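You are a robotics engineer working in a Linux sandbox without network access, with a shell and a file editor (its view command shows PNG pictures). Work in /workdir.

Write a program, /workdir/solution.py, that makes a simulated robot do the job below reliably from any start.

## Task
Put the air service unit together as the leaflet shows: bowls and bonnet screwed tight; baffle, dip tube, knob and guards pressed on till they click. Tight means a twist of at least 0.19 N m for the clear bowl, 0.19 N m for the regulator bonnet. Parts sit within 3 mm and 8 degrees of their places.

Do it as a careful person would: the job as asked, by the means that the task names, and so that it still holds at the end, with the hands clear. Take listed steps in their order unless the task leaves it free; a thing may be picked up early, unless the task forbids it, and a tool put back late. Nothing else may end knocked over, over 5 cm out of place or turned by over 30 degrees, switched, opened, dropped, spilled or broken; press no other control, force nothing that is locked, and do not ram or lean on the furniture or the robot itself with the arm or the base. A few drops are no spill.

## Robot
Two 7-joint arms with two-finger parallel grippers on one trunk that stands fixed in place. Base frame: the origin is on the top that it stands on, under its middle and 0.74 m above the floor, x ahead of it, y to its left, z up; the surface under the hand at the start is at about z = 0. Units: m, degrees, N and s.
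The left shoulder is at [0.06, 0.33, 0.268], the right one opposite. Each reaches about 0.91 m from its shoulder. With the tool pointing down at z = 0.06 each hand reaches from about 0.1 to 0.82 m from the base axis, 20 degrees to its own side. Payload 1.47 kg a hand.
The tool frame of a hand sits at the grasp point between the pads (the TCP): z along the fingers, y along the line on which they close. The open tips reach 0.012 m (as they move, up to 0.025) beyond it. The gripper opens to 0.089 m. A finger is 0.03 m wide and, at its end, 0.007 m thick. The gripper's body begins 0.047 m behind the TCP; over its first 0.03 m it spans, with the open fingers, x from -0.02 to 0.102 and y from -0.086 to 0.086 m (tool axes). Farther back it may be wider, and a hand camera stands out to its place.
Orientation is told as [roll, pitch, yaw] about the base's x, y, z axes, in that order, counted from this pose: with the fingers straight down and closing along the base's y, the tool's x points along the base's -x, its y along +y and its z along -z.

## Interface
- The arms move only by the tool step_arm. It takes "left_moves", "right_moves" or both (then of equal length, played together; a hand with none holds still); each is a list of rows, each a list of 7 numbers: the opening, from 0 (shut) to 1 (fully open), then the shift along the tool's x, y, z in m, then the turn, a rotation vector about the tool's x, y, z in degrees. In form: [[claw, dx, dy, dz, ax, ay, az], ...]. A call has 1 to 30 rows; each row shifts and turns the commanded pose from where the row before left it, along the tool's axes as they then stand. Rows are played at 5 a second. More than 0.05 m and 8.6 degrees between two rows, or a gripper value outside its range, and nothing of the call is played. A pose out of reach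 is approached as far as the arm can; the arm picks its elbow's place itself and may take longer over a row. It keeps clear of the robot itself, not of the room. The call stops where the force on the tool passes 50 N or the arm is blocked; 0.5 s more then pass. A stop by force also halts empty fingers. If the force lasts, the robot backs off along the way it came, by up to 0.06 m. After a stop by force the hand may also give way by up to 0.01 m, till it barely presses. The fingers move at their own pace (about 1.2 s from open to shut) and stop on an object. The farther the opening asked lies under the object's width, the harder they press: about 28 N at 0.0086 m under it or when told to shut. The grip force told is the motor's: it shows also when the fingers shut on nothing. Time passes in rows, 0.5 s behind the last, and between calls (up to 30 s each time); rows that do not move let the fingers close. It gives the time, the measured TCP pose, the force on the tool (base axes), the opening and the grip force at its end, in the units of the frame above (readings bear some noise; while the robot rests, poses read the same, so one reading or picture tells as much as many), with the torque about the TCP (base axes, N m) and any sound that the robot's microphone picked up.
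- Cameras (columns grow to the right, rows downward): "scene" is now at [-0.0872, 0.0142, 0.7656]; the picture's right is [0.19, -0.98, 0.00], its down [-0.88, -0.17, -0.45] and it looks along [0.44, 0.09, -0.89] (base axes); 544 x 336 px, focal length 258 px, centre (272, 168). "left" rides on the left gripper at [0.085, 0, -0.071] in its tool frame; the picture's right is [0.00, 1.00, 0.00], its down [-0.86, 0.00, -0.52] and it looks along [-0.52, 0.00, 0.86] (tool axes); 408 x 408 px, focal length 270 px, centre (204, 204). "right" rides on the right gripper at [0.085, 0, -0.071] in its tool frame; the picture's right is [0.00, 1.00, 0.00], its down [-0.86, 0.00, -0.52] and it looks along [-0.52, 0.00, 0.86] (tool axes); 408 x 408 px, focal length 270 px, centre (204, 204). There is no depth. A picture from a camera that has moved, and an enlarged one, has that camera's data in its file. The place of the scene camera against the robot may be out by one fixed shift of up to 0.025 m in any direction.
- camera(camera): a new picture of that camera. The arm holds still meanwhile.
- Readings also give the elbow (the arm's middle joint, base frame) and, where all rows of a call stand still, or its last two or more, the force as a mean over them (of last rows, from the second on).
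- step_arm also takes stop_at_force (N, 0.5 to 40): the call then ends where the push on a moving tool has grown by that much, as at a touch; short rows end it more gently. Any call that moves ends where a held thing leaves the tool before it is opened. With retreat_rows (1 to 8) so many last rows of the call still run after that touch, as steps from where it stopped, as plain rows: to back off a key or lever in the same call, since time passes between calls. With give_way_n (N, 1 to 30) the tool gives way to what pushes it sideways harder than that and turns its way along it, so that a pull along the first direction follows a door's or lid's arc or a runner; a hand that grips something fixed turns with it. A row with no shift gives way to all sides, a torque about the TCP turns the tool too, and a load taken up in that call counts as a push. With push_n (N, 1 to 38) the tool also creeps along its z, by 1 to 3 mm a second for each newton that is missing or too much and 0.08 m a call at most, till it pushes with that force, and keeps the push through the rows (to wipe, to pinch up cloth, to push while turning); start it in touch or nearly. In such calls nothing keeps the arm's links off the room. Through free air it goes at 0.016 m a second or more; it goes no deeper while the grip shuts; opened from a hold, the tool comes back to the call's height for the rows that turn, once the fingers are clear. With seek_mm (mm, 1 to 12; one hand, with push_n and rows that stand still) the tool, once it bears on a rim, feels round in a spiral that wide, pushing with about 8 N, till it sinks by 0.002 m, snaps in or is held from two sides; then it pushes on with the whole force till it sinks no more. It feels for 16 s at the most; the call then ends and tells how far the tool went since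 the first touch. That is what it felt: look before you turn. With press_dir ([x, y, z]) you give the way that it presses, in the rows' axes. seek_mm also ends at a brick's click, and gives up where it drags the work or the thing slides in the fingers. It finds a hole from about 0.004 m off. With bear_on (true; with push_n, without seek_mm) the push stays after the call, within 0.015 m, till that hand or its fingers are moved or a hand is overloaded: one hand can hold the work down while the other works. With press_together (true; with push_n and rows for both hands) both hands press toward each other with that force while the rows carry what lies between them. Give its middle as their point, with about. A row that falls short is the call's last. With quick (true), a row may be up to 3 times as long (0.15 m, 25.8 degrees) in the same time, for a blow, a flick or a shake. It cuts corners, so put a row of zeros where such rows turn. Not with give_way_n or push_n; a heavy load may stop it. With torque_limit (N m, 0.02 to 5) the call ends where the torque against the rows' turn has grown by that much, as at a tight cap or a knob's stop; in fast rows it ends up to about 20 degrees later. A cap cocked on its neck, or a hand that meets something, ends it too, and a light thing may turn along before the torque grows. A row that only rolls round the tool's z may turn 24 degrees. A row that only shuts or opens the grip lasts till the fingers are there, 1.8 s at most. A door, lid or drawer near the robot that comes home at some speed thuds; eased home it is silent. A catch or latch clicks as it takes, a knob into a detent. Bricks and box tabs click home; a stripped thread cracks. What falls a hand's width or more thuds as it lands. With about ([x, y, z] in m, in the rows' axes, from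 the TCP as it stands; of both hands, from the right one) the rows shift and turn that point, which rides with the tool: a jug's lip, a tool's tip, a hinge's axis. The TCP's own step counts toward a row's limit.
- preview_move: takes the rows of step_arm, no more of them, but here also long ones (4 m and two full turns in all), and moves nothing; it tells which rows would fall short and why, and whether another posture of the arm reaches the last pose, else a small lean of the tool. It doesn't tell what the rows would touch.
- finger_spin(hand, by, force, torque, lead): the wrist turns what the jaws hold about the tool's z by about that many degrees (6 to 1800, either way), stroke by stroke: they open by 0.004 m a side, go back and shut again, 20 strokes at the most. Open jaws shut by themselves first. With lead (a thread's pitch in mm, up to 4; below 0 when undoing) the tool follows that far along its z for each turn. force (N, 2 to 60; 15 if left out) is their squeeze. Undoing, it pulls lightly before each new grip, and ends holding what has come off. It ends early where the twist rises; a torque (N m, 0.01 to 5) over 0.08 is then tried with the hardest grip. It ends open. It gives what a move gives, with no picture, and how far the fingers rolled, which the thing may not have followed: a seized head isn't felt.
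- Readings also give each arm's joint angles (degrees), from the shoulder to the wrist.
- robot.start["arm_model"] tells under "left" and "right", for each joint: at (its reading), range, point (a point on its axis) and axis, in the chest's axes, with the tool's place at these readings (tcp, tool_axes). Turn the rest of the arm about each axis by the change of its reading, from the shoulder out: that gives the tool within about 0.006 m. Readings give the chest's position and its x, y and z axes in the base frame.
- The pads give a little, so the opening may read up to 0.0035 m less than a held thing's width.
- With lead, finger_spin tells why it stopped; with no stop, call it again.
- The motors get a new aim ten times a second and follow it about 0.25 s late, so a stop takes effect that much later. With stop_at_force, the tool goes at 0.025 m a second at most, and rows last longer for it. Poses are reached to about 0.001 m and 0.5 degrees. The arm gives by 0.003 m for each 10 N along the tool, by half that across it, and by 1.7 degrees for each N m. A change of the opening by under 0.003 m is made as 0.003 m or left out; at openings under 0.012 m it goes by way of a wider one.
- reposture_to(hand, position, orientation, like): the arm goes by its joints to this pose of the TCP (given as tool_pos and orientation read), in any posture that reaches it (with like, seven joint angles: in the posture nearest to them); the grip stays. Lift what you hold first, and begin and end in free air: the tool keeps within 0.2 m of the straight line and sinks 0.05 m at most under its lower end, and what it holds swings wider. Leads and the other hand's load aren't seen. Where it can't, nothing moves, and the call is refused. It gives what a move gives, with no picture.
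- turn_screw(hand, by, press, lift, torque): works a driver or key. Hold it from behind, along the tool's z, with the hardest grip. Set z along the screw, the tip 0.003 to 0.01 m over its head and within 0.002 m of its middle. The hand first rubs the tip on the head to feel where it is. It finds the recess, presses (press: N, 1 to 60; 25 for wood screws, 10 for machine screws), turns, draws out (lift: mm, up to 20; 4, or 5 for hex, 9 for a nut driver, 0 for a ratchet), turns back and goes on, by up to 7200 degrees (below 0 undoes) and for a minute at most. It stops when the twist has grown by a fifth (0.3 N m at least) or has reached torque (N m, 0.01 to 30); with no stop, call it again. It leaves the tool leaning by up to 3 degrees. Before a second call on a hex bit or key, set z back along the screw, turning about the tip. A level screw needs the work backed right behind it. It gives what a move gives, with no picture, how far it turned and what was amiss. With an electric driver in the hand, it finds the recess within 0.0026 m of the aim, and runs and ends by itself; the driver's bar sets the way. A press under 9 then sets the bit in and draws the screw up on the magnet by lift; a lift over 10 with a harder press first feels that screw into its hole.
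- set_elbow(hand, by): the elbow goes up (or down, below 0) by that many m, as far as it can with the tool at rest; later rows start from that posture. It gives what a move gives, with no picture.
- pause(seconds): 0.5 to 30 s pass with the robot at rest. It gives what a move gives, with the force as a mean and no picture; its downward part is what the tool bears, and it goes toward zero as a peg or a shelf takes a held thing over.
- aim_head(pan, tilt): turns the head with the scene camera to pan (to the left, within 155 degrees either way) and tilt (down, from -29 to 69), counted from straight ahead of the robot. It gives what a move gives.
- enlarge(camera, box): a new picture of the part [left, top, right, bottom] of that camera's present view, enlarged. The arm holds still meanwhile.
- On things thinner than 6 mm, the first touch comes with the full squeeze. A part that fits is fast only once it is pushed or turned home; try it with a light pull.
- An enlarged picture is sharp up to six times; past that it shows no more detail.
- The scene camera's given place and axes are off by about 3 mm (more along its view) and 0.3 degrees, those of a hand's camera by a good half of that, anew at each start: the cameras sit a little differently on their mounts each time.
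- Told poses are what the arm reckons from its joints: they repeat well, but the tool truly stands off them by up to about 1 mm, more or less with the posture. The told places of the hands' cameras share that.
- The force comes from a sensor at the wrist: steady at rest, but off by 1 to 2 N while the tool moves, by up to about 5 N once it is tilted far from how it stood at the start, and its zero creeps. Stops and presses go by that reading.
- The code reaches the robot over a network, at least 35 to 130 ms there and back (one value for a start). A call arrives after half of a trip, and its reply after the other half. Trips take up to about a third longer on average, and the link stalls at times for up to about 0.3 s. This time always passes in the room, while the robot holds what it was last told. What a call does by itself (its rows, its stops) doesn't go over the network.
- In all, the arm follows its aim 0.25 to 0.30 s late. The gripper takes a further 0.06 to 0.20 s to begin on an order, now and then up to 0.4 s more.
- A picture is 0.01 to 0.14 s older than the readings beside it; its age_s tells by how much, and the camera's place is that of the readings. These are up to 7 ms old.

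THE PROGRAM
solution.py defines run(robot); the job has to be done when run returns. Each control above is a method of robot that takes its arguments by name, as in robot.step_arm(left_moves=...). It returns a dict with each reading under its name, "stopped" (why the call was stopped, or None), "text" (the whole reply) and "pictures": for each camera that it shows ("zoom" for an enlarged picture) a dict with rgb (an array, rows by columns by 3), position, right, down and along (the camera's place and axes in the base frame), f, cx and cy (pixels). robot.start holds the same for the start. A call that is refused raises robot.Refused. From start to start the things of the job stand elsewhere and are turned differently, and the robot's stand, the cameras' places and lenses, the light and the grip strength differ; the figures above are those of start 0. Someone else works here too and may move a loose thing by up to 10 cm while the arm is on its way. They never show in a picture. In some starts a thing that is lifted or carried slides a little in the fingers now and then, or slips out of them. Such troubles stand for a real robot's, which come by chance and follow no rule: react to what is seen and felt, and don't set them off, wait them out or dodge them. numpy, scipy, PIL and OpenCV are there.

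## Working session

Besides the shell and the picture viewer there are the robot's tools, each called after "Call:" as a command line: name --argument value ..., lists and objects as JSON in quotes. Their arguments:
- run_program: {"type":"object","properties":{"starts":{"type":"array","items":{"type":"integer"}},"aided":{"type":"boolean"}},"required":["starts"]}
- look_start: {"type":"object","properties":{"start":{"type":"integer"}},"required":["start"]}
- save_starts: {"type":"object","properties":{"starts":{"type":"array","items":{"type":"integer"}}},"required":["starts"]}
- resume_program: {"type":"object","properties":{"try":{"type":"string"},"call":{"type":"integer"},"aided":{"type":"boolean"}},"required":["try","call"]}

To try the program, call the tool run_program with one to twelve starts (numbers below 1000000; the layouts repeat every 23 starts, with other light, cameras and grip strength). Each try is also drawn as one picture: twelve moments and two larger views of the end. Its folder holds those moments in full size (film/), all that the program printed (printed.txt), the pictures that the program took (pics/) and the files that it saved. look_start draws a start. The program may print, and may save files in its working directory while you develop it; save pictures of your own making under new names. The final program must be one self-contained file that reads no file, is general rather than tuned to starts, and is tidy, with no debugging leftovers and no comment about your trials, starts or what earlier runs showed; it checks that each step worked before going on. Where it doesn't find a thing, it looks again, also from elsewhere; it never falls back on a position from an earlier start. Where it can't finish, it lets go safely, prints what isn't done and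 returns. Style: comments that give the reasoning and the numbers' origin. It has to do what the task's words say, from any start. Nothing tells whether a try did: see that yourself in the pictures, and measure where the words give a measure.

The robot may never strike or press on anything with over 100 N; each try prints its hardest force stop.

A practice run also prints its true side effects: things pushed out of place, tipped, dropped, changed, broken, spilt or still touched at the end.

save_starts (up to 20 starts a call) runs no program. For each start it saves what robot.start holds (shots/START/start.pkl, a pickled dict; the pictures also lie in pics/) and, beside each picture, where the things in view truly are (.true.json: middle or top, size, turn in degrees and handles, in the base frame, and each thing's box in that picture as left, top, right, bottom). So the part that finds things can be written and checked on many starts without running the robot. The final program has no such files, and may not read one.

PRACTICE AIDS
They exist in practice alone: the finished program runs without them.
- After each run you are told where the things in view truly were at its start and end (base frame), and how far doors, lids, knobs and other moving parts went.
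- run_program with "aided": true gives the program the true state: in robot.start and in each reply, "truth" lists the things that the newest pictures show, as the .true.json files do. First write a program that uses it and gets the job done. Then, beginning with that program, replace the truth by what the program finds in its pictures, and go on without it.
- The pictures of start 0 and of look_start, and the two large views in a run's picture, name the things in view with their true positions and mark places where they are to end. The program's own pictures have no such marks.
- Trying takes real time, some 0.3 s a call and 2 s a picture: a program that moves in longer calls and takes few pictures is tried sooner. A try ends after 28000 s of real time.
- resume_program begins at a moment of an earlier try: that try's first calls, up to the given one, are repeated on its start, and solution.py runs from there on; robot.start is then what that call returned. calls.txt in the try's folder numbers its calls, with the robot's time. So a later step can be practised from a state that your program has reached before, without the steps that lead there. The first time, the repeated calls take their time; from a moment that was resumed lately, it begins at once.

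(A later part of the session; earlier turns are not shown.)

```bash
cd /workdir && cat src/55_seeing.py src/60_setup.py src/65_bench.py
```

```text
# ---------------------------------------------------------------- telling the parts apart

def grown(mask, pixels):
    size = 2 * max(1, round(pixels)) + 1
    return cv2.dilate(mask.astype(np.uint8), cv2.getStructuringElement(cv2.MORPH_ELLIPSE, (size, size))) > 0


def open_mat(picture, hand):
    """The pixels in which bare mat would show, were it not for the loose parts."""
    room, (width, height) = hand.room, picture.size
    pixels = np.stack(np.meshgrid(np.arange(width), np.arange(height)), -1) + 0.5
    ground = room.local(picture.ground(pixels))[..., :2]
    on_mat = ((ground > room.mat[0] + 0.015) & (ground < room.mat[1] - 0.015)).all(-1)
    clouds = [solid.points() for solid in room.fixed_solids() + hand.robot_solids()]
    for centre, radius in zip(*(np.concatenate(both) for both in zip(hand.body(), hand.other.body()))):
        if norm(centre - picture.eye) > radius + 0.03:
            clouds.append(centre + 1.1 * radius * circle(centre - picture.eye, 12))
    clouds += hand.in_the_way() + hand.other.in_the_way()
    return on_mat & ~grown(picture.patch(clouds), 0.003 / picture.grain(flat(picture.eye)))


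def off_colour(picture, free):
    """The pixels whose hue is not the mat's, holes filled. Shadows keep the hue, and even a clear
    bowl greys it by 0.08; light and lens shade it slowly, which a quadratic takes up."""
    hue = np.log(picture.smooth + 12) @ [[-1, -1], [0, 2], [1, -1]]
    v, u = np.mgrid[-1:1:free.shape[0] * 1j, -1:1:free.shape[1] * 1j]
    terms = np.stack([1 + 0 * u, u, v, u * u, u * v, v * v], -1)
    if free.sum() < 500:
        return np.zeros_like(free)
    off = np.linalg.norm(hue - np.median(hue[free], 0), axis=2)
    for _ in range(3):
        mat = free & (off <= max(0.03, np.percentile(off[free], 55)))
        known = terms[mat][::7]
        fit = np.linalg.solve(known.T @ known + np.diag([0, 1, 1, 9, 9, 9]), known.T @ hue[mat][::7])
        off = np.linalg.norm(hue - terms @ fit, axis=2)
    return binary_fill_holes(free & (off > 0.025 + 2 * np.median(off[mat])))


def colour_shares(picture, mask, mat):
    """What shares of the mask are red, warm (orange to yellow), green, blue, or dark beside the mat."""
    hue, saturation, value = cv2.cvtColor(picture.smooth, cv2.COLOR_RGB2HSV)[mask].T
    tint = np.digitize(hue, [12, 75, 175, 290]) % 4
    tinted = (saturation > np.where(tint == 3, 0.5, 0.22)) & (value > 45)   # the mat itself is a pale blue
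    shares = {name: np.mean(tinted & (tint == k)) for k, name in enumerate(("red", "warm", "green", "blue"))}
    return shares | dict(dark=np.mean(~tinted & (value < 0.55 * np.median(picture.smooth[mat].max(1)))))


def overlap(picture, blob, free, shape, base, axis, above):
    """How well a part in this pose covers the blob and nothing else; also its silhouette."""
    silhouette = picture.silhouette(shape, base, axis, above)
    shown = silhouette & free
    if shown.sum() < 0.5 * silhouette.sum():
        return 0.0, shown
    return (shown & blob).sum() / max((shown | blob).sum(), 1), shown


def best_pose(picture, blob, free, shape, tilt, above):
    """The pose at this tilt in which the shape covers the blob best: overlap, base, axis."""
    small = picture.shrunk(3)
    blob, free = blob[1::3, 1::3], free[1::3, 1::3]
    middle, along = np.argwhere(blob).mean(0)[::-1] + 0.5, (above + shape.height) / 2
    poses = []
    for yaw in range(0, 360, 15) if tilt % 180 else [0]:
        axis = turn(Z, yaw) @ turn(Y, tilt) @ Z
        level = shape.lift(axis) + axis[2] * along
        base = small.ground(middle, level) - axis * along
        for _ in range(2):
            _, shown = overlap(small, blob, free, shape, base, axis, above)
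            if shown.any():
                base = base + small.ground(middle, level) - small.ground(np.argwhere(shown).mean(0)[::-1] + 0.5, level)
        poses.append((overlap(small, blob, free, shape, base, axis, above)[0], base, axis))
    return max(poses, key=lambda pose: pose[0])


def on_table(axis):
    """The ways in which a resting part's pose can be out."""
    return shifts([X, Y], 0.004) + (turns([Z], 6) if abs(axis[2]) < 0.99 else [])


def recognise(picture, blob, free, mat, kinds, screens):
    """The kind and resting pose that explain a blob best: (merit, kind, base, axis). An outline
    often fits more than one pose, so those that parts are put out in get a lead."""
    shares = colour_shares(picture, blob, mat)
    poses = [(*best_pose(picture, blob, free, kind.shape, tilt, above), kind, tilt, above)
             for kind in kinds if kind.likeness(shares) > 0.2 for tilt in kind.rests
             for above in {0, 0 if tilt else kind.clear}]
    merits = [(0, None, None, None)]
    for cover, base, axis, kind, tilt, above in sorted(poses, key=lambda pose: -pose[0])[:6]:
        if cover > 0.5:
            base, axis, share = fit_shape([picture], kind.shape, base, axis, on_table(axis), screens, widths=(10, 7, 5, 3, 2))
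            cover = overlap(picture, blob, free, kind.shape, base, axis, above)[0]
            usual = tilt == 0 or kind.shape.height > 0.05
            merits.append(((2 * cover + share + kind.likeness(shares)) / 4 - (0 if usual else 0.06), kind, base, axis))
    return max(merits, key=lambda merit: merit[0])


def close_up(hand, middle, radius):
    return hand.look(middle + radius * circle(middle - hand.view().eye, 8))


def measure(hand, part):
    """A resting part's pose by an enlarged picture, or None if its outline isn't within 6 mm."""
    picture = close_up(hand, part.middle(), 0.012 + 0.55 * part.shape.diagonal)
    yaws = (0,) if abs(part.axis[2]) > 0.99 else (-4, 0, 4)
    base, axis = search_shape(picture, part.shape, part.base, part.axis, 0.006, yaws)
    base, axis, share = fit_shape([picture], part.shape, base, axis, on_table(axis), hand.fingers(), widths=(8, 6, 4, 3, 2))
    log("measure", part.kind.name, (base - part.base) * 1000, angle(axis, part.axis), share, base * 1000)
    return (base, axis) if share > 0.4 else None


def in_view(picture, part, free):
    """Whether most of the part shows, and not at so flat an angle that it merges with others."""
    silhouette = part.silhouette(picture)
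    return (picture.inside(picture.pixels(part.shape.surface(part.base, part.axis))).all()
            and (silhouette & free).sum() > 0.6 * silhouette.sum() and angle(picture.eye - part.middle(), Z) < 55)


def seems_in_place(picture, part, marks, free):
    """Whether the part's outline is filled and has mat round it."""
    grain, silhouette = picture.grain(part.middle()), part.silhouette(picture)
    shown = part.silhouette(picture, part.kind.clear if part.axis[2] > 0.99 else 0) & free
    slack = 0.003 / grain + 1
    halo = grown(silhouette, slack + 0.004 / grain) & ~grown(silhouette, slack) & free
    return marks[shown].sum() >= 0.6 * shown.sum() and marks[halo].sum() <= 0.35 * halo.sum()


def blobs(mask):
    count, labels = cv2.connectedComponents(mask.astype(np.uint8))
    return [labels == k for k in range(1, count)]


def known_patch(picture, parts):
    mask = np.zeros(picture.size[::-1], bool)
    for part in parts:
        mask |= grown(part.silhouette(picture), 0.003 / picture.grain(part.middle()) + 1)
    return mask


def look_round(hand):
    """Bring the places of the loose parts up to date with what this hand's camera shows, and tell
    whether any has changed."""
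    room, picture = hand.room, hand.look()
    free = open_mat(picture, hand)
    marks = off_colour(picture, free)
    places, seen = [part.base for part in room.parts], [part for part in room.loose() if in_view(picture, part, free)]
    for part in seen:
        if not seems_in_place(picture, part, marks, free) and measure(hand, part) is None:
            log("not in place", part.kind.name, part.base)
            part.lose()
    for blob in blobs(marks & ~known_patch(picture, room.loose())):
        spots = picture.ground(np.argwhere(blob)[:, ::-1] + 0.5, 0.01)
        centre = spots.mean(0)
        radius = np.linalg.norm(spots - centre, axis=1).max()
        # It may be a part that is missing or, near the hand, one that was moved here from out of sight.
        candidates = [part for part in room.parts if part.base is None]
        if norm(flat(centre - hand.pose[0])) < 0.12:
            candidates += [part for part in room.loose() if part not in seen and norm(part.middle() - centre) < 0.14]
        # The smallest part covers 170 square mm.
        if candidates and blob.sum() * picture.grain(centre) ** 2 > 60e-6 and radius < 0.1:
            identify(hand, centre, radius, candidates)
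    return any(part.base is not place for part, place in zip(room.parts, places))


def identify(hand, centre, radius, candidates):
    """Take a closer look at a blob, and make it the first of the candidates that it fits."""
    picture = close_up(hand, centre, 0.012 + 1.4 * radius)
    free = open_mat(picture, hand)
    marks = off_colour(picture, free)
    mat = free & ~marks
    free &= ~known_patch(picture, hand.room.loose())
    near = picture.patch([centre + radius * circle(Z, 12)])
    blob = max(blobs(marks & free), key=lambda blob: (blob & near).sum(), default=None)
    if blob is not None and blob.sum() > 200 and mat.any():
        kinds = list(dict.fromkeys(part.kind for part in hand.room.parts))
        merit, kind, base, axis = recognise(picture, blob, free, mat, kinds, hand.fingers())
        part = next((part for part in candidates if part.kind is kind), None)
        log("identify", centre, radius, merit, kind and kind.name, base, axis, part is not None)
        keep_blob(picture, blob, free, mat, hand)
        if merit > 0.72 and part:
            part.base, part.axis = base, axis


# ---------------------------------------------------------------- finding the unit

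def guess_unit(picture):
    """Lay the picture flat on the level of the unit's top and match that top (three pale blocks
    with bright bosses, dark joints between them). Returns the match, the origin and the axes."""
    pitch = 0.002
    points = np.stack(np.broadcast_arrays(np.arange(0.05, 0.75, pitch)[:, None], np.arange(-0.6, 0.6, pitch), BLOCK_TOP), -1)
    grey = np.log(picture.colours(picture.pixels(points)).mean(2) + 20)
    offsets = np.stack(np.broadcast_arrays(np.arange(-45, 46)[:, None], np.arange(-70, 71), 0), -1) * pitch
    matches = []
    for yaw in range(-32, 33, 4):
        x, y, _ = np.abs(offsets @ turn(Z, yaw)).transpose(2, 0, 1)
        pattern = np.where((y > 0.034) & (y < 0.055), -1.5, 0.0)
        pattern[np.hypot(x, np.minimum(y, np.abs(y - STATION_Y["filter"]))) < 0.015] = 0.3
        mask = ((x < 0.024) & (y < 0.118)).astype(np.float32)
        match = cv2.matchTemplate(grey, pattern.astype(np.float32), cv2.TM_CCOEFF_NORMED, mask=mask)
        match[~np.isfinite(match) | (match > 1)] = 0
        row, column = np.unravel_index(match.argmax(), match.shape)
        matches.append((match[row, column], flat(points[row + 45, column + 70]), turn(Z, yaw)))
    return max(matches, key=lambda match: match[0])


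def fit_unit(room, picture, reach):
    """Where the picture puts the unit, within `reach` of the room's idea: origin, axes, share of edges."""
    top = room.rim_centre("regulator")
    pitch = 3 * picture.grain(top)
    plate = polygon_edges(room.place(PLATE * [[1, 1, 1], [1, -1, 1], [-1, -1, 1], [-1, 1, 1], [1, 1, 1]]), 2 * pitch)
    edges = np.vstack([np.hstack(plate)[picture.visible(plate[0], room.unit_solids()[1:])]]
                      + [np.hstack(room.rim_edges(name, pitch)) for name in STATION_Y])
    edges = edges[picture.visible(edges[:, :3], [])]
    maps, tries = picture.edge_maps(), []
    for yaw in (-3, -1.5, 0, 1.5, 3):
        turned = turn(Z, yaw)
        arms, tangents = (edges[:, :3] - top) @ turned.T, edges[:, 3:] @ turned.T
        shift, merit = picture.best_shift(maps, top + arms, tangents, int(reach / picture.grain(top)))
        tries.append((merit, picture.ground(picture.pixels(top) + shift, top[2]), turned, arms, tangents))
    _, found, turned, arms, tangents = max(tries, key=lambda t: t[0])
    freedoms = shifts([X, Y], 0.005) + shifts([unit(top - picture.eye)], 0.01) + turns([Z], 2)
    shift, rotation, share = fit_edges([picture], lambda _, s, r: (found + s + arms @ r.T, tangents @ r.T),
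                                       found, freedoms, widths=(8, 6, 4, 3, 2, 2))
    return found + shift + room.origin - top, rotation @ turned @ room.axes, share


def sight_station(room, name, picture):
    """The pixel at which the middle of a station's rim shows, or None."""
    centre = room.rim_centre(name)
    points, tangents = room.rim_edges(name, 3 * picture.grain(centre))
    shift, _ = picture.best_shift(picture.edge_maps(), points, tangents, int(0.008 / picture.grain(centre)))
    start = picture.ground(picture.pixels(centre) + shift, centre[2]) - centre
    shift, _, share = fit_edges([picture], lambda _, s, r: (points + start + s, tangents), centre,
                                shifts([X, Y, Z], 0.005), widths=(8, 6, 4, 3, 2))
    return picture.pixels(centre + start + shift) if share > 0.5 else None


def adjust_camera(room, sightings):
    """Find together a hand camera's mounting error and the unit's place, from sightings of the
    stations. The priors are the told accuracy (2 mm, 0.2 degrees) and a table at z = 0."""
    sigma = np.array([0.002] * 3 + [math.radians(0.2)] * 3 + [0.03, 0.03, 0.0007, 3])
    origin, axes = flat(room.origin), room.axes

    def misses(state):
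        fix, shift, (yaw,) = np.split(state * sigma, [6, 9])
        room.origin, room.axes = origin + shift, turn(Z, yaw) @ axes
        found = []
        for name, picture, pixel in sightings:
            picture.mount(fix)
            centre = room.rim_centre(name)
            found += list((picture.pixels(centre) - pixel) * picture.grain(centre) / (0.25 * MM))
        return np.concatenate([found, state])

    state = least_squares(misses, np.zeros(10)).x
    return (state * sigma)[:6], np.abs(misses(state)[:-10]).max() * 0.25 * MM


class Bench:
    """The robot at its bench: finds the unit, sets the cameras right and parks the hands."""

    def __init__(self, robot):
        self.link = Link(robot)
        self.hands = left, right = Hand(self.link, "left"), Hand(self.link, "right")
        left.other, right.other = right, left
        self.room = None

    def find_unit(self):
        picture = Picture(self.link.reply["pictures"]["scene"])
        for pan, tilt in ((None, None), (0, 60), (25, 55), (-25, 55)):
            if pan is not None:
                self.link.call("aim_head", pan=pan, tilt=tilt)
                picture = self.link.picture("scene")
            match, origin, axes = guess_unit(picture)
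            room = Room(origin, axes)
            box = picture.box_round(room.box((-0.06, -0.175, 0), (0.06, 0.175, 0.08)).points())
            origin, room.axes, share = fit_unit(room, self.link.picture("scene", box=box), 0.02)
            log("unit", match, origin, axes[0], share)
            if match > 0.5 and share > 0.45:
                room.origin = flat(origin)   # a height found here is the head camera's own error
                self.room = self.hands[0].room = self.hands[1].room = room
                return
        raise Trouble("the unit is not to be seen")

    def park(self, hand):
        """Hold the hand high at its own end of the bench, looking down on it."""
        if hand.parked is None:
            side = -hand.chain.mirror
            y = np.clip(self.room.origin[1] + side * 0.36, -0.5, 0.5)
            spots = [(x, y - side * inward, 0.40) for inward in (0, 0.05, 0.1) for x in (0.36, 0.44)]
            hand.go(np.array(spots), [leaning(0, 0)] * len(spots), costs=0.15 * np.arange(len(spots)))
            hand.parked = hand.posture
        elif np.abs(hand.posture - hand.parked).max() > 4:
            hand.travel(hand.parked)

    def calibrate(self, hand):
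        """Sight the stations from all sides and from several heights. The sides are counted from
        the arm's bearing, which keeps the last joint off its ends."""
        room, bearing = self.room, unit(flat(self.room.origin - hand.chain.points[0]))
        self.park(hand.other)
        for _ in range(2):
            sightings = []
            for above, yaw, height in (("regulator", 135, 0.25), ("filter", 90, 0.18), ("oiler", 45, 0.15),
                                       ("regulator", -45, 0.16), ("filter", -90, 0.22), ("oiler", -135, 0.18)):
                facings = [frame(-Z, turn(Z, yaw * hand.chain.mirror + off) @ bearing) for off in (0, 25, -25)]
                hand.go([room.station(above) + height * Z] * 3, facings, costs=(0, 0.5, 0.5), swings=(0, -25, 25))
                self.link.call("pause", seconds=0.5)   # the arm settles by some tenths of a millimetre
                if not sightings:
                    origin, room.axes, _ = fit_unit(room, hand.look(room.unit_solids()[0].points()), 0.035)
                    room.origin = flat(origin)
                for name in STATION_Y:
                    round_rim = room.rim_centre(name) + 0.028 * circle(Z, 12)
                    if hand.view().visible(round_rim, hand.fingers()).all():
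                        picture = hand.look(round_rim)
                        sightings.append((name, picture, sight_station(room, name, picture)))
            sightings = [sighting for sighting in sightings if sighting[2] is not None]
            if len(sightings) >= 6:
                hand.fix, worst = adjust_camera(room, sightings)
                log("calibrate", hand.side, len(sightings), hand.fix[:3] * 1000, np.degrees(hand.fix[3:]), room.origin * 1000, room.axes[0], worst * 1000)
                if worst < 2 * MM:
                    hand.stations = {name: room.station(name) for name in STATION_Y}
                    return
        raise Trouble(f"the {hand.side} camera can't make out the unit")
```

```bash
cd /workdir && cat src/70_plan.py src/80_handling.py src/90_job.py
```

```text
# ---------------------------------------------------------------- planning grips

MARGIN = 0.014   # the fingers come down this much wider than what they are to take
LEANS = range(-45, 76, 15)   # of the hand; with its camera low it can lean less
YAWS = range(0, 360, 15)


def slanted(degrees):
    """In the tool's axes, the direction that leans that far from the wrist toward the camera."""
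    return np.array([math.sin(math.radians(degrees)), 0, -math.cos(math.radians(degrees))])


@dataclass
class Grip:
    """A part's foot and axis in the tool's axes, the width between the pads, and how sure it is."""
    base: np.ndarray
    axis: np.ndarray
    gap: float
    cost: float = 0.0

    def tool_at(self, base, axes):
        return base - axes @ self.base


def upright_grip(kind):
    gap = 2 * kind.shape.widest(kind.hold, kind.shape.height)
    return Grip((tip_reach(gap) + kind.hold) * Z, -Z, gap)


@cache
def pad_places(kind, slant):
    """Grips with the part's axis at this slant, surest first. The pads have to bear on a good
    length of the widest thing between them, also when they land 1.5 mm off."""
    shape, axis, error = kind.shape, slanted(slant), 1.5 * MM
    levels = np.arange(0.5 * MM, shape.height, MM)
    radii, across = shape.radius_at(levels), np.linspace(-1, 1, 9)
    spine = levels[:, None] * axis
    section = (spine[:, None] + (radii[:, None] * across)[..., None] * slanted(slant + 90)).reshape(-1, 3)
    thickness = (radii[:, None] * np.sqrt(1 - across ** 2)).ravel()
    low, high = spine.min(0) - 0.012, spine.max(0) + 0.03
    grips = []
    for x in np.arange(low[0], high[0] - 0.016, 2 * MM):
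        for z in np.arange(low[2], high[2], MM):
            half = thickness[(np.abs(section[:, 0] - x) < 0.015 + error) & (section[:, 2] < z + error)].max(initial=0)
            borne = ((radii > half - 0.3 * MM) & (np.abs(spine[:, 0] - x) < 0.015 - error)
                     & (spine[:, 2] < z - error) & (spine[:, 2] > z - 0.03))
            if borne.sum() >= 5:
                centre = spine[borne].mean(0)
                cost = (6 / borne.sum() + abs(centre[0] - x) * 20 + norm(centre - shape.bulk * axis) * 10
                        + max(0, 0.010 - (z - centre[2])) * 40)
                grips.append(Grip(np.array([-x, 0, tip_reach(2 * half) - z]), axis, round(2 * half, 4), cost))
    return sorted(grips, key=lambda grip: grip.cost)


@cache
def lowest(gap, lean):
    """How far under the TCP the gripper reaches; all but the fingers are to keep 8 mm more."""
    balls = gripper_balls(gap)
    return -(balls[:, :3] @ slanted(lean) - balls[:, 3] - np.where(balls[:, 2] < -0.04, 0.008, 0)).min()


@cache
def find_grips(kind, slant, leans):
    """The surest grips at this slant, at least 15 mm apart, that keep off the table at each of the
    hand's leans, and from which the open hand can rise without touching the part."""
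    found = []
    for grip in pad_places(kind, slant):
        heights = [kind.shape.lift(turn(Y, slant - lean) @ Z) - grip.base @ slanted(lean) for lean in leans]
        if (all(height - lowest(grip.gap, lean) > MM for height, lean in zip(heights, leans))
                and all(abs((grip.base - other.base) @ grip.axis) > 0.015 for other in found)):
            balls = gripper_balls(min(grip.gap + MARGIN, FULL_GAP))
            way = np.array([balls[:, :3] + rise * slanted(lean) for lean in leans for rise in np.linspace(0, HOVER, 10)])
            if (distance_to(kind.shape.solids(grip.base, grip.axis), way) - balls[:, 3]).min() > 0.004:
                found.append(grip)
    return [grip for grip in found if grip.cost < found[0].cost + 0.7]


@dataclass
class Pick:
    """One way to take a part. If `lean_down` is not None, it is to be put down again at that lean."""
    cost: float
    hand: Hand
    grip: Grip
    lean: float
    axes: np.ndarray
    posture: np.ndarray
    end: tuple
    lean_down: float = None


class Planner:
    """Finds how to get a part into the upright grip. One that lies, or that can't be reached from
    straight above, is first taken with a leaning hand and stood on a free spot."""

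    def __init__(self, room, hands):
        self.room, self.hands = room, hands

    def picks(self, part, base, axis, grip, lean, hands):
        """The best way for each hand to take the part in this pose, with this grip and lean."""
        if abs(axis[2]) > 0.99:
            yaws = YAWS
        else:
            toward_camera = (leaning(lean, 0) @ grip.axis)[0] > 0
            yaws = [math.degrees(math.atan2(axis[1], axis[0])) + (0 if toward_camera else 180)]
        axes = np.array([leaning(lean, yaw) for yaw in yaws])
        balls, found = gripper_balls(min(grip.gap + MARGIN, FULL_GAP)), []
        for hand in hands:
            ways = hand.approaches(grip.tool_at(base, axes), axes, balls, self.room.solids(part))
            found += [Pick(cost + grip.cost, hand, grip, lean, axes[k], posture, (base, axis)) for cost, k, posture in ways[:1]]
        return found

    def changes(self, part, base, axis, tilts, hands):
        """Ways to take the part from this pose such that it can be put down at one of the tilts."""
        kind, found = part.kind, []
        ends = [(base, axis)]
        if kind.reversible and abs(axis[2]) < 0.99:
            ends.append((base + kind.shape.height * axis, -axis))
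        for base, axis in ends:
            now = round(angle(axis, Z))
            for lean in LEANS:
                for slant in {lean + now, lean - now}:
                    for lean_down in {(slant + sign * tilt + 180) % 360 - 180 for tilt in tilts for sign in (1, -1)}:
                        for grip in find_grips(kind, slant, (lean, lean_down)) if -50 < lean_down < 80 else []:
                            for pick in self.picks(part, base, axis, grip, lean, hands):
                                pick.cost += (lean ** 2 + lean_down ** 2) / 6000
                                pick.lean_down = lean_down
                                found.append(pick)
        return sorted(found, key=lambda pick: pick.cost)

    def free_spots(self, part, near, count=14):
        """Spots on the mat with room round them, near a point and spread out."""
        (front, right), (back, left) = self.room.mat
        spots = self.room.place(np.mgrid[front + 0.2:back - 0.1:0.02, right + 0.1:left - 0.1:0.02, 0:1].reshape(3, -1).T)
        columns = spots[:, None] + np.array([0.005, 0.05, 0.1])[:, None] * Z
        feet = [Rod(flat(hand.chain.points[0]), hand.chain.points[1], 0.1) for hand in self.hands]
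        space = distance_to(self.room.solids(part) + self.hands[0].robot_solids() + feet, columns, 0.11).min(1)
        cost = np.linalg.norm(spots - flat(near), axis=1) * 3 + (0.11 - space) * 25 + 99 * (space < part.shape.radius + 0.02)
        chosen = []
        for k in np.argsort(cost):
            if len(chosen) < count and cost[k] < 99 and all(norm(spots[k] - spots[other]) > 0.07 for other in chosen):
                chosen.append(k)
        return spots[chosen], cost[chosen]

    def put_down(self, part, hand, grip, lean, near):
        """Ways to put the part down at this lean so that it can be taken further from there, best
        first: the tool's position and axes, and the posture above."""
        spots, costs = self.free_spots(part, near)
        axes = np.array([leaning(lean, yaw) for yaw in YAWS[::2]] * len(spots))
        spots, costs = (np.repeat(values, len(YAWS[::2]), 0) for values in (spots, costs))
        directions = axes @ grip.axis
        bases = spots + part.shape.lift(directions[0]) * Z - directions * [1, 1, 0] * part.shape.height / 2
        positions = bases - axes @ grip.base
        held = part.shape.surface(grip.base, grip.axis, 10).reshape(-1, 3)
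        balls = np.vstack([gripper_balls(min(grip.gap + MARGIN, FULL_GAP)), np.hstack([held, np.full((len(held), 1), 0.012)])])
        ways = sorted(hand.approaches(positions, axes, balls, self.room.solids(part)), key=lambda way: way[0] + costs[way[1]])
        totals = {}
        for cost, k, posture in ways:
            best = min((total for total, _ in totals.values()), default=math.inf)
            # No onward pick costs less than nothing, and 1 is as good as a leaning one gets.
            if k not in totals and len(totals) < 10 and best > cost + costs[k] + 1:
                onward = self.onward(part, bases[k], directions[k])
                totals[k] = cost + costs[k] + (onward[0].cost if onward else math.inf), posture
        return [(positions[k], axes[k], totals[k][1]) for k in sorted(totals, key=lambda k: totals[k][0])
                if totals[k][0] < math.inf]

    def onward(self, part, base, axis):
        """The picks that bring a part in this pose nearer to the upright grip."""
        now = angle(axis, Z)
        if now < 20:
            return sorted(self.picks(part, base, Z, upright_grip(part.kind), 0, self.hands), key=lambda pick: pick.cost)
        tilts = [0] if now < 160 else [tilt for tilt in part.kind.rests if 0 < tilt < 180]
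        return self.changes(part, base, axis, tilts, self.hands)

    def plan(self, part):
        onward = self.onward(part, part.base, part.axis)
        for last_resort in (False, True):
            # Where no such pick is free, the part is just carried to a better spot.
            picks = self.changes(part, part.base, part.axis, [round(angle(part.axis, Z))], self.hands) if last_resort else onward
            for pick in picks[:6]:
                if pick.lean_down is None or self.put_down(part, pick.hand, pick.grip, pick.lean_down, part.middle()):
                    return pick
        raise Trouble(f"no way to take the {part.kind.name}")


# ---------------------------------------------------------------- handling parts

SQUEEZE = 0.009   # an opening this far under a part's width gives the full grip
TOUCH = 4.0       # N; above what the force reading is off by while the tool moves


class Handler(Bench):
    """Finds parts, takes them and puts them down."""

    def __init__(self, robot):
        super().__init__(robot)
        self.planner = None

    def set_up(self, kinds):
        self.find_unit()
        self.room.parts = [Part(kind) for kind in kinds]
        self.planner = Planner(self.room, self.hands)
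        for hand in sorted(self.hands, key=lambda hand: hand.chain.mirror * self.room.origin[1]):
            self.calibrate(hand)
        for hand in self.hands:
            self.park(hand)

    # -- finding

    def missing(self):
        return [part for part in self.room.parts if part.base is None]

    def look_down_on(self, spot, yaw):
        for hand in sorted(self.hands, key=lambda hand: norm(hand.chain.points[0] - spot)):
            offs = np.array([0, 30, -30, 60, -60, 90, -90] * 2)
            axes = np.array([leaning(lean, yaw + off) for lean, off in zip([25] * 7 + [0] * 7, offs)])
            positions = spot - axes @ (hand.camera[0] + 0.4 * hand.camera[1][:, 2])
            try:
                self.park(hand.other)
                hand.go(positions, axes, costs=np.abs(offs) / 90 + np.repeat([0, 0.3], 7))
                look_round(hand)
                return
            except Trouble:
                continue

    def survey(self):
        """Look over the mat, from more and more places, till every part is accounted for."""
        for part in self.room.parts:
            if part.base is None and part.last_seen is not None:
                self.look_down_on(flat(part.last_seen), 0)
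        for hand in self.hands:
            if self.missing():
                self.park(hand)
                look_round(hand)
        spots = [(0.1, -0.38), (0.1, 0.38), (0.1, 0), (-0.15, 0), (-0.2, -0.2), (-0.2, 0.2), (-0.2, -0.47), (-0.2, 0.47)]
        for yaw in (0, 90, -90):
            for x, y in spots:
                if self.missing():
                    self.look_down_on(self.room.place([x, y, 0]), yaw)
        if self.missing():
            raise Trouble("not to be found: " + ", ".join(part.kind.name for part in self.missing()))

    # -- taking and putting down

    def take(self, part, pick):
        hand, grip, axes = pick.hand, pick.grip, pick.axes
        self.park(hand.other)
        hand.open(grip.gap + MARGIN)
        part.base, part.axis = pick.end
        above = grip.tool_at(part.base, axes) + HOVER * Z
        hand.travel(pick.posture, (above, axes))
        if look_round(hand):
            raise Trouble("things have moved")
        try:
            for rise in (0.035, 0):
                pose = measure(hand, part)
                if pose is None:
                    raise Trouble(f"the {part.kind.name} is not where it was")
                part.base, part.axis = pose
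                if abs(part.axis[2]) < 0.99:
                    axes = swing(flat(axes @ grip.axis), flat(part.axis)) @ axes
                if not hand.move(grip.tool_at(part.base, axes) + rise * Z, axes, step=0.005, stop_at_force=TOUCH):
                    raise Trouble(f"the fingers met something on the way to the {part.kind.name}")
            hand.open(grip.gap - SQUEEZE)
            log("gripped", part.kind.name, hand.gap * 1000, grip.gap * 1000, hand.reading("grip_force"), (hand.pose[0] - hand.aim[0]) * 1000, hand.reading("force"))
            if not -0.005 < hand.gap - grip.gap < 0.002:
                raise Trouble(f"the fingers did not close on the {part.kind.name} as they should")
        except Trouble:
            part.lose()
            hand.open(grip.gap + MARGIN)
            hand.rise(above[2] - hand.aim[0][2])
            raise
        position, axes = hand.pose
        part.grip = Grip((part.base - position) @ axes * [1, 0, 1], grip.axis, grip.gap)
        hand.part, part.hand = part, hand
        self.check_grip(hand)
        hand.rise()
        self.check_grip(hand)

    def check_grip(self, hand):
        """See how the part sits in the fingers now."""
        part, (position, axes) = hand.part, hand.pose
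        if hand.gap < part.grip.gap - 0.005:
            part.lose()
            raise Trouble(f"the {part.kind.name} slipped out of the fingers")
        base, axis = hand.held()
        middle = base + axis * part.shape.height / 2
        picture = close_up(hand, middle, 0.008 + 0.55 * part.shape.diagonal)
        freedoms = shifts([axes[:, 1]], 0.0003) + shifts(axes.T[::2], 0.002) + turns([axes[:, 1]], 3)
        base, axis, share = fit_shape([picture], part.shape, base, axis, freedoms, hand.fingers(), widths=(10, 7, 5, 3, 2))
        log("in hand", part.kind.name, ((base - position) @ axes - part.grip.base) * 1000, angle(axis @ axes, part.grip.axis), share, hand.gap * 1000, true_in_hand(hand))
        keep(picture, part, hand, base, axis)

    def let_go(self, hand):
        """Open the fingers round the held part and rise from it."""
        part = hand.part
        part.base, part.axis = hand.held()
        hand.open(part.grip.gap + MARGIN)
        hand.part = part.hand = None
        hand.rise()

    def put_down(self, hand, lean):
        part = hand.part
        ways = self.planner.put_down(part, hand, part.grip, lean, hand.pose[0])
        if not ways:
            raise Trouble(f"there is no spot for the {part.kind.name}")
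        position, axes, posture = ways[0]
        hand.travel(posture, (position + HOVER * Z, axes))
        self.check_grip(hand)
        if look_round(hand):
            raise Trouble("things have moved")
        hand.move(position + 0.015 * Z, step=0.005, stop_at_force=TOUCH)
        hand.move(position - 0.004 * Z, step=0.002, stop_at_force=TOUCH)
        log("put down", part.kind.name, (hand.pose[0] - position) * 1000, hand.reading("force"))
        self.let_go(hand)
        tilt = min(part.kind.rests, key=lambda rest: abs(rest - angle(part.axis, Z)))
        part.axis = Z if tilt == 0 else unit(flat(part.axis)) * math.sin(math.radians(tilt)) + Z * math.cos(math.radians(tilt))
        part.base = flat(part.base) + part.shape.lift(part.axis) * Z

    def fetch(self, part):
        """Get the part to hang upright from a hand; returns the hand."""
        for _ in range(4):
            self.survey()
            pick = self.planner.plan(part)
            log("plan", part.kind.name, pick.hand.side, pick.cost, pick.lean, pick.lean_down, pick.grip.base * 1000, pick.grip.gap * 1000, pick.posture)
            self.take(part, pick)
            if pick.lean_down is None:
                return pick.hand
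            self.put_down(pick.hand, pick.lean_down)
        raise Trouble(f"the {part.kind.name} won't stand up")


# ---------------------------------------------------------------- the job

@dataclass
class Step:
    kind: Kind
    station: str
    seat: float      # height of the part's foot when it is home, in mm
    how: str = "set"
    rest: float = 0  # how far above its seat the hand can set it down, in mm


STEPS = [Step(RING, "filter", 66), Step(ELEMENT, "filter", 76), Step(BAFFLE, "filter", 110, "press", 2),
         Step(DIP_TUBE, "oiler", 66, "press", 1.5),
         Step(POPPET_SPRING, "regulator", 56, rest=20), Step(POPPET, "regulator", 71), Step(DIAPHRAGM, "regulator", 82),
         Step(MAIN_SPRING, "regulator", 87), Step(BUTTON, "regulator", 117), Step(BONNET, "regulator", 72, "screw", 6),
         Step(KNOB, "regulator", 134, "press", 2),
         Step(BOWL, "filter", 56, "screw", 10), Step(BOWL, "oiler", 56, "screw", 10),
         Step(GUARD, "filter", 56, "press", 1.5), Step(GUARD, "oiler", 56, "press", 1.5)]


class Fitter(Handler):
    def top_of(self, station):
        """The height of the highest thing on a station."""
        centre = self.room.station(station)
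        return max([STATION_SHAPES[station].height] + [part.base[2] + part.shape.height for part in self.room.parts
                                                       if part.fitted and norm(flat(part.base - centre)) < 0.02])

    def bring_over(self, hand, step):
        """Carry the held part to just over its station; returns the tool's position with the part home."""
        part = hand.part
        seat = hand.stations[step.station] + step.seat * MM * Z
        rise = self.top_of(step.station) - seat[2] + 0.03
        axes = np.array([leaning(0, yaw) for yaw in YAWS])
        positions = part.grip.tool_at(seat, axes)
        beside = [solid for solid in self.room.solids() if norm(flat(solid.centre - seat)) > 0.02 and solid.reach < 0.1 or solid.reach > 0.2]
        ways = hand.approaches(positions + step.rest * MM * Z, axes, gripper_balls(part.grip.gap + 0.008), beside, rise)
        if not ways:
            raise Trouble(f"the {hand.side} hand can't reach the {step.station}")
        _, k, posture = ways[0]
        hand.travel(posture, (positions[k] + rise * Z, axes[k]))
        self.check_grip(hand)
        return positions[k]

    def lower(self, hand, step, home):
        part, rest = hand.part, home + step.rest * MM * Z
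        hand.move(hand.aim[0] - 0.02 * Z, step=0.005, stop_at_force=TOUCH)
        hand.move(rest - 0.004 * Z, step=0.002, stop_at_force=TOUCH)
        log("lowered", part.kind.name, (hand.pose[0] - home) * 1000, hand.reading("force"), hand.reading("moment"))
        if hand.pose[0][2] > rest[2] + 0.0025:
            hand.push(8, 10, give_way_n=2)
            log("eased", part.kind.name, (hand.pose[0] - home) * 1000, hand.reading("force"), hand.reading("orientation"))
        if hand.pose[0][2] > rest[2] + 0.0025:
            hand.push(8, 5, seek_mm=3)
            log("sought", part.kind.name, (hand.pose[0] - home) * 1000, hand.reading("force"), hand.reading("moment"))

    def press(self, hand, step, home, part):
        top = step.seat * MM + part.shape.height
        centre = hand.stations[step.station]
        hand.open(0)
        at = centre + (top + tip_reach(0)) * Z
        hand.move(at + 0.012 * Z, step=0.01, stop_at_force=TOUCH)
        hand.move(at - 0.002 * Z, step=0.002, stop_at_force=TOUCH)
        log("touch", (hand.pose[0] - at) * 1000)
        heard = len(self.link.sounds)
        for force in (10, 14, 18, 22, 26, 30, 34, 38):
            hand.push(force, 8, **PRESS_HOW)
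            log("press", force, (hand.pose[0] - at) * 1000, hand.reading("force"), hand.reading("orientation"))
            if len(self.link.sounds) > heard:
                break
        hand.move(hand.aim[0] + HOVER * Z, step=0.015)

    def do(self, step):
        part = next(part for part in self.room.parts if part.kind is step.kind and not part.fitted)
        hand = self.fetch(part)
        home = self.bring_over(hand, step)
        self.lower(hand, step, home)
        part.base = hand.pose[0]; hand.look(); truth(part); save_state(self)
        if step.how == "screw":
            for _ in range(8):
                r = self.link.call("finger_spin", hand=hand.side, by=360, lead=2, torque=0.3, force=20)
                hand.look(); truth(part); log("spun", (hand.pose[0] - home) * 1000, list(r))
                if r["stopped"]:
                    break
            hand.aim = hand.pose
        if step.kind is GUARD:
            for force in (10, 14, 18, 22):
                r = hand.still(8, push_n=force, give_way_n=3); log("gpress", force, (hand.pose[0] - home) * 1000, hand.reading("force")); hand.look(); truth(part)
                if r.get("heard"): break
            hand.aim = hand.pose
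        self.let_go(hand)
        part.base, part.axis, part.fitted = self.room.station(step.station) + step.seat * MM * Z, Z, True
        if step.how == "press" and step.kind is not GUARD:
            self.press(hand, step, home, part)
        hand.look(part.middle() + 0.05 * circle(Z, 8))
        truth(part)
PRESS_HOW = dict(give_way_n=3)
```

```bash
cd /workdir && cat dev/log.py dev/e7.py dev/e13.py dev/t_plan.py dev/util.py build.sh
```

```text
import pickle, time
def _fmt(a):
    if isinstance(a, (np.ndarray, list, tuple)):
        try: return str(np.round(np.array(a, float), 4 if np.abs(np.array(a, float)).max() < 1.01 else 2).tolist())
        except Exception: return str(a)
    if isinstance(a, (float, np.floating)): return '%.4f' % a
    return str(a)
_CALLS = [0]
def log(*a):
    print('#%d' % _CALLS[0], ' '.join(_fmt(x) for x in a), flush=True)
_call = Link.call
def _counted(self, control, **k):
    _CALLS[0] += 1
    try: r = _call(self, control, **k)
    except Trouble as t:
        log('REFUSED', t, k); raise
    ex = [l for l in r['text'].split('\n') if not l.startswith(('left_', 'right_', 'chest', 'head', 'clock', 'left joints allow', 'right joints allow')) and 'cx and cy' not in l]
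    if control not in ('camera', 'enlarge') and (ex or r['stopped']):
        s = k.get('hand') or ('left' if 'left_moves' in k else 'right')
        log('   ~', control, r['clock'], r[s + '_tool_pos'], 'F', r[s + '_force'], 'gap', r[s + '_finger_gap'], (r['stopped'] or '').replace('the force on the tool changed by as much as was asked','FORCE').replace('the commanded pose now','cmd').replace('; cmd lies on the row\'s line, as far along as the tool got','').replace('stopped in row','row')[:230], [e[:330] for e in ex if e != r['stopped']])
    return r
Link.call = _counted
_LINK = [None]
_init = Link.__init__
def _init2(self, robot):
    _init(self, robot); _LINK[0] = self
Link.__init__ = _init2
def truth(part):
    tr = _LINK[0].reply.get('truth')
    if tr:
        for t in (tr['things'] if isinstance(tr, dict) else tr):
            if np.linalg.norm(np.array(t['centre'][:2]) - part.base[:2]) < 0.03 and part.kind.name.split()[-1] in t['name']: log('   TRUE', t['name'], np.array(t['centre']) * 1000, np.array(t['foot_top_z']) * 1000, t['tilt'], t['yaw'])
def keep(picture, part, hand, base, axis):
    from PIL import Image
    im = picture.rgb.copy(); shape = part.shape; screens = hand.fingers()
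    for b, a, c in ((*hand.held(), (255, 255, 0)), (base, axis, (255, 0, 255))):
        pts, _ = shape.outline(b, a, picture.eye, 5 * picture.grain(b)); pts = pts[picture.visible(pts, screens)]
        for u, v in picture.pixels(pts): im[int(v) - 1:int(v) + 1, int(u) - 1:int(u) + 1] = c
    Image.fromarray(im).save('k%03d.png' % _CALLS[0])
    pos, ax = hand.pose; R = ax.T @ picture.axes
    pickle.dump(dict(told=dict(position=(picture.eye - pos) @ ax, right=R[:, 0], down=R[:, 1], along=R[:, 2], f=picture.f, cx=picture.middle[0], cy=picture.middle[1], rgb=picture.rgb),
        kind=part.kind.name, grip=part.grip.__dict__, gap=hand.gap, true=true_in_hand(hand), pose=hand.pose), open('k%03d.pkl' % _CALLS[0], 'wb'))
def save_state(f):
    if not hasattr(f, 'room') or f.room is None: return
    pickle.dump(dict(origin=f.room.origin, axes=f.room.axes, hands=[dict(fix=h.fix, stations=h.stations, parked=h.parked, aim=h.aim, opening=h.opening, camera=h.camera, lens=(h.lens.f, h.lens.middle, h.lens.size), chain=h.chain.__dict__) for h in f.hands],
        parts=[dict(kind=p.kind.name, base=p.base, axis=p.axis, fitted=p.fitted, hand=p.hand and p.hand.side, grip=p.grip and p.grip.__dict__) for p in f.room.parts]), open('state%03d.pkl' % _CALLS[0], 'wb'))
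def load_state(robot, path, start):
    first = pickle.load(open('/workdir/shots/%d/start.pkl' % start, 'rb')); s = pickle.load(open('/workdir/runs/' + path + '.pkl', 'rb'))
    now = robot.start
    class R: start = first
    f = Fitter(R); f.link.robot = robot; f.link.reply = {**first, **now}
    _CALLS[0] = int(path[-3:])
    f.room = Room(s['origin'], s['axes']); f.planner = Planner(f.room, f.hands)
    for h, d in zip(f.hands, s['hands']):
        h.room, h.fix, h.stations, h.parked, h.aim, h.opening = f.room, d['fix'], d['stations'], d['parked'], d['aim'], d['opening']
    K = {k.name: k for k in globals().values() if isinstance(k, Kind)}
    for d in s['parts']:
        p = Part(K[d['kind']]); p.base, p.axis, p.fitted = d['base'], d['axis'], d['fitted']
        if d['hand']: p.hand = f.hands[d['hand'] == 'right']; p.hand.part = p; p.grip = Grip(**d['grip'])
        f.room.parts.append(p)
    return f
def show(r):
    log('TEXT', [l for l in r['text'].split('\n') if not l.startswith(('left_', 'right_', 'chest', 'head', 'left joints allow', 'right joints allow'))], [k for k in r if not k.startswith(('left_', 'right_'))])
def true_in_hand(hand):
    tr = _LINK[0].reply.get('truth'); part = hand.part
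    if not tr: return ''
    pos, ax = hand.pose; mid = pos + ax @ (part.grip.base + part.grip.axis * part.shape.height / 2)
    ts = [t for t in (tr['things'] if isinstance(tr, dict) else tr) if part.kind.name.split()[-1] in t['name'] and norm(np.array(t['centre']) - mid) < 0.04]
    if not ts: return 'TRUE?'
    t = min(ts, key=lambda t: norm(np.array(t['centre']) - mid))
    return 'TRUE %s tilt %s/%.0f' % (_fmt(((np.array(t['centre']) - mid) @ ax * 1000).round(1) + 0.0), t['tilt'], angle(ax @ part.grip.axis, Z))
def keep_blob(picture, blob, free, mat, hand):
    pickle.dump(dict(told=dict(position=picture.eye, right=picture.axes[:, 0], down=picture.axes[:, 1], along=picture.axes[:, 2], f=picture.f, cx=picture.middle[0], cy=picture.middle[1], rgb=picture.rgb),
        blob=np.packbits(blob), free=np.packbits(free), mat=np.packbits(mat), boxes=[s.__dict__ for s in hand.fingers()], truth=_LINK[0].reply.get('truth')), open('b%03d.pkl' % _CALLS[0], 'wb'))
def steps(f, which):
    for s in which:
        save_state(f)
        for k in range(4):
            try:
                f.do(s); break
            except Trouble as t:
                log('TROUBLE',t)
                for h in f.hands:
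                    if h.part and h.gap<h.part.grip.gap-0.005: h.part.lose()
                if any(h.part for h in f.hands): return save_state(f)
        else: return
    for h in f.hands: f.park(h)
def run(robot):
    f=Fitter(robot)
    f.set_up([s.kind for s in STEPS])
    for s in STEPS:
        save_state(f)
        for k in range(4):
            try:
                f.do(s); break
            except Trouble as t:
                log('TROUBLE',t)
                for h in f.hands:
                    if h.part and h.gap<h.part.grip.gap-0.005: h.part.lose()
                if any(h.part for h in f.hands): return save_state(f)
        else: return
def run(robot):
    f=load_state(robot,'022_start1/state411',1)
    [p for p in f.room.parts if p.kind is KNOB][0].base[2]=0.134
    steps(f,STEPS[11:])
exec(open('/workdir/solution.py').read()); exec(open('/workdir/dev/util.py').read())
order=[RING,ELEMENT,BAFFLE,DIP_TUBE,POPPET_SPRING,POPPET,DIAPHRAGM,MAIN_SPRING,BUTTON,BONNET,KNOB,BOWL,GUARD]
SEAT=dict(zip(order,[('filter',66),('filter',76),('filter',110),('oiler',66),('regulator',58),('regulator',72),('regulator',82),('regulator',87),('regulator',120),('regulator',72),('regulator',138),('filter',56),('filter',56)]))
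for n in map(int,sys.argv[1:]):
    b=layout(n); P=Planner(b.room,b.hands); out=[]; t00=time.time()
    for part in sorted(b.room.parts,key=lambda p:order.index(p.kind)):
        s=''
        for k in range(4):
            try: pk=P.plan(part)
            except Trouble as t: s+='FAIL'; break
            s+='%s%.1f'%(pk.hand.side[0].upper(),pk.cost)
            if pk.lean_down is None: break
            s+='(%d>%d)'%(pk.lean,pk.lean_down)
            pos,ax,_=P.put_down(part,pk.hand,pk.grip,pk.lean_down,part.middle())
            part.base,part.axis=pos+ax@pk.grip.base,ax@pk.grip.axis
        if '(' in s or 'FAIL' in s or pk.cost>1.5: out.append(part.kind.name.replace(' ','')[:7]+':'+s)
        st,z=SEAT[part.kind]
        if part.kind in (BOWL,GUARD) and any(q.fitted and q.kind is part.kind for q in b.room.parts): st='oiler'
        part.base,part.axis,part.fitted=b.room.station(st)+z*MM*Z,Z,True
    print(n,' '.join(out),'%.0fs'%(time.time()-t00),flush=True)
import pickle,json,glob,os,sys,time
from PIL import Image
def load(path):
    if os.path.exists(path+'.pkl'): return pickle.load(open(path+'.pkl','rb'))
    return dict(json.load(open(path+'.json')),rgb=np.array(Image.open(path+'.png').convert('RGB')))
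def dots(pic,pts,col=(255,0,0),im=None):
    im=pic.rgb.copy() if im is None else im
    for u,v in pic.pixels(pts):
        if 0<=u<im.shape[1] and 0<=v<im.shape[0]: im[int(v),int(u)]=col
    return im
def grid(tiles,cols,path='/workdir/pics/a.png',scale=1):
    h=max(t.shape[0] for t in tiles);w=max(t.shape[1] for t in tiles)
    W=np.zeros((h*((len(tiles)+cols-1)//cols),w*cols,3),np.uint8)
    for k,t in enumerate(tiles): W[k//cols*h:k//cols*h+t.shape[0],k%cols*w:k%cols*w+t.shape[1]]=t
    if scale!=1: W=cv2.resize(W,None,fx=scale,fy=scale,interpolation=cv2.INTER_AREA)
    Image.fromarray(W).save(path)
def label(im,t):
    im=np.ascontiguousarray(im); cv2.putText(im,t,(3,14),0,0.5,(255,0,255)); return im
TRUE={'swirl ring':'swirl ring','filter element':'filter element','filter baffle':'baffle','dip tube':'dip tube','poppet spring':'poppet spring','brass poppet':'poppet','regulator diaphragm':'diaphragm','main spring':'main spring','spring button':'spring button','regulator bonnet':'bonnet','regulator knob':'knob','clear bowl':'bowl','bowl guard':'guard'}
def offline(s,e=None):
    class R: start=dict(s['start'])
    b=Bench(R); b.room=Room(s['origin'],s['axes'])
    for h in b.hands: h.room=b.room
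    return b
def restore(b,e):
    for h,q in zip(b.hands,e['postures']): b.link.reply[h.side+'_joint angles']=q
    h=b.hands[e['side']=='right']
    _,_,tcp,tool=h.chain.forward(h.posture)
    b.link.reply[h.side+'_tool_pos']=tcp[0]; b.link.reply[h.side+'_orientation']=Rotation.from_matrix(tool[0]@TOOL_DOWN).as_euler('xyz',degrees=True)
    return h
def all_kinds(): return [v for v in globals().values() if isinstance(v,Kind)]
def layout(n):
    st=pickle.load(open('/workdir/shots/%d/start.pkl'%n,'rb')); things={}
    for f in glob.glob('/workdir/shots/%d/pics/*.true.json'%n):
        for t in json.load(open(f))['things']: things[t['name'],tuple(t['centre'])]=t
    class R: start=dict(st)
    b=Bench(R); _,o,ax=guess_unit(Picture(st['pictures']['scene']))
    leaf=[t for t in things.values() if t['name']=='leaflet'][0]['centre']
    b.room=Room(np.array([leaf[0]-0.277,leaf[1]-0.0,0]),np.eye(3)); b.room.origin=np.array([0.349 if leaf[0]>0.6 else 0.299, round(o[1]/0.05+0.2)*0.05-0.01,0])
    K={k.name:k for k in all_kinds()}
    for t in things.values():
        if t['name']=='leaflet': continue
        p=Part(K[TRUE[t['name']]]); tilt=min(p.kind.rests,key=lambda r:abs(r-t['tilt']))
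        p.axis=turn(Z,t['yaw'])@turn(Y,tilt)@Z; p.base=flat(np.array(t['centre'])-p.axis*p.shape.height/2)+p.shape.lift(p.axis)*Z
        b.room.parts.append(p)
    for h in b.hands: h.room=b.room
    for h in b.hands:
        side=-h.chain.mirror; y=np.clip(b.room.origin[1]+side*0.36,-0.5,0.5)
        spots=[(x,y-side*i,0.40) for i in (0,0.05,0.1) for x in (0.36,0.44)]
        o=h.options(np.array(spots),[leaning(0,0)]*6,least=-1); o.sort(key=lambda q:q[0]+0.15*q[1])
        h.parked=o[0][2]; b.link.reply[h.side+'_joint angles']=h.parked
    return b
#!/bin/bash
cd /workdir; cat src/*.py "$@" > solution.py; python3 -m py_compile solution.py && wc -l solution.py
```

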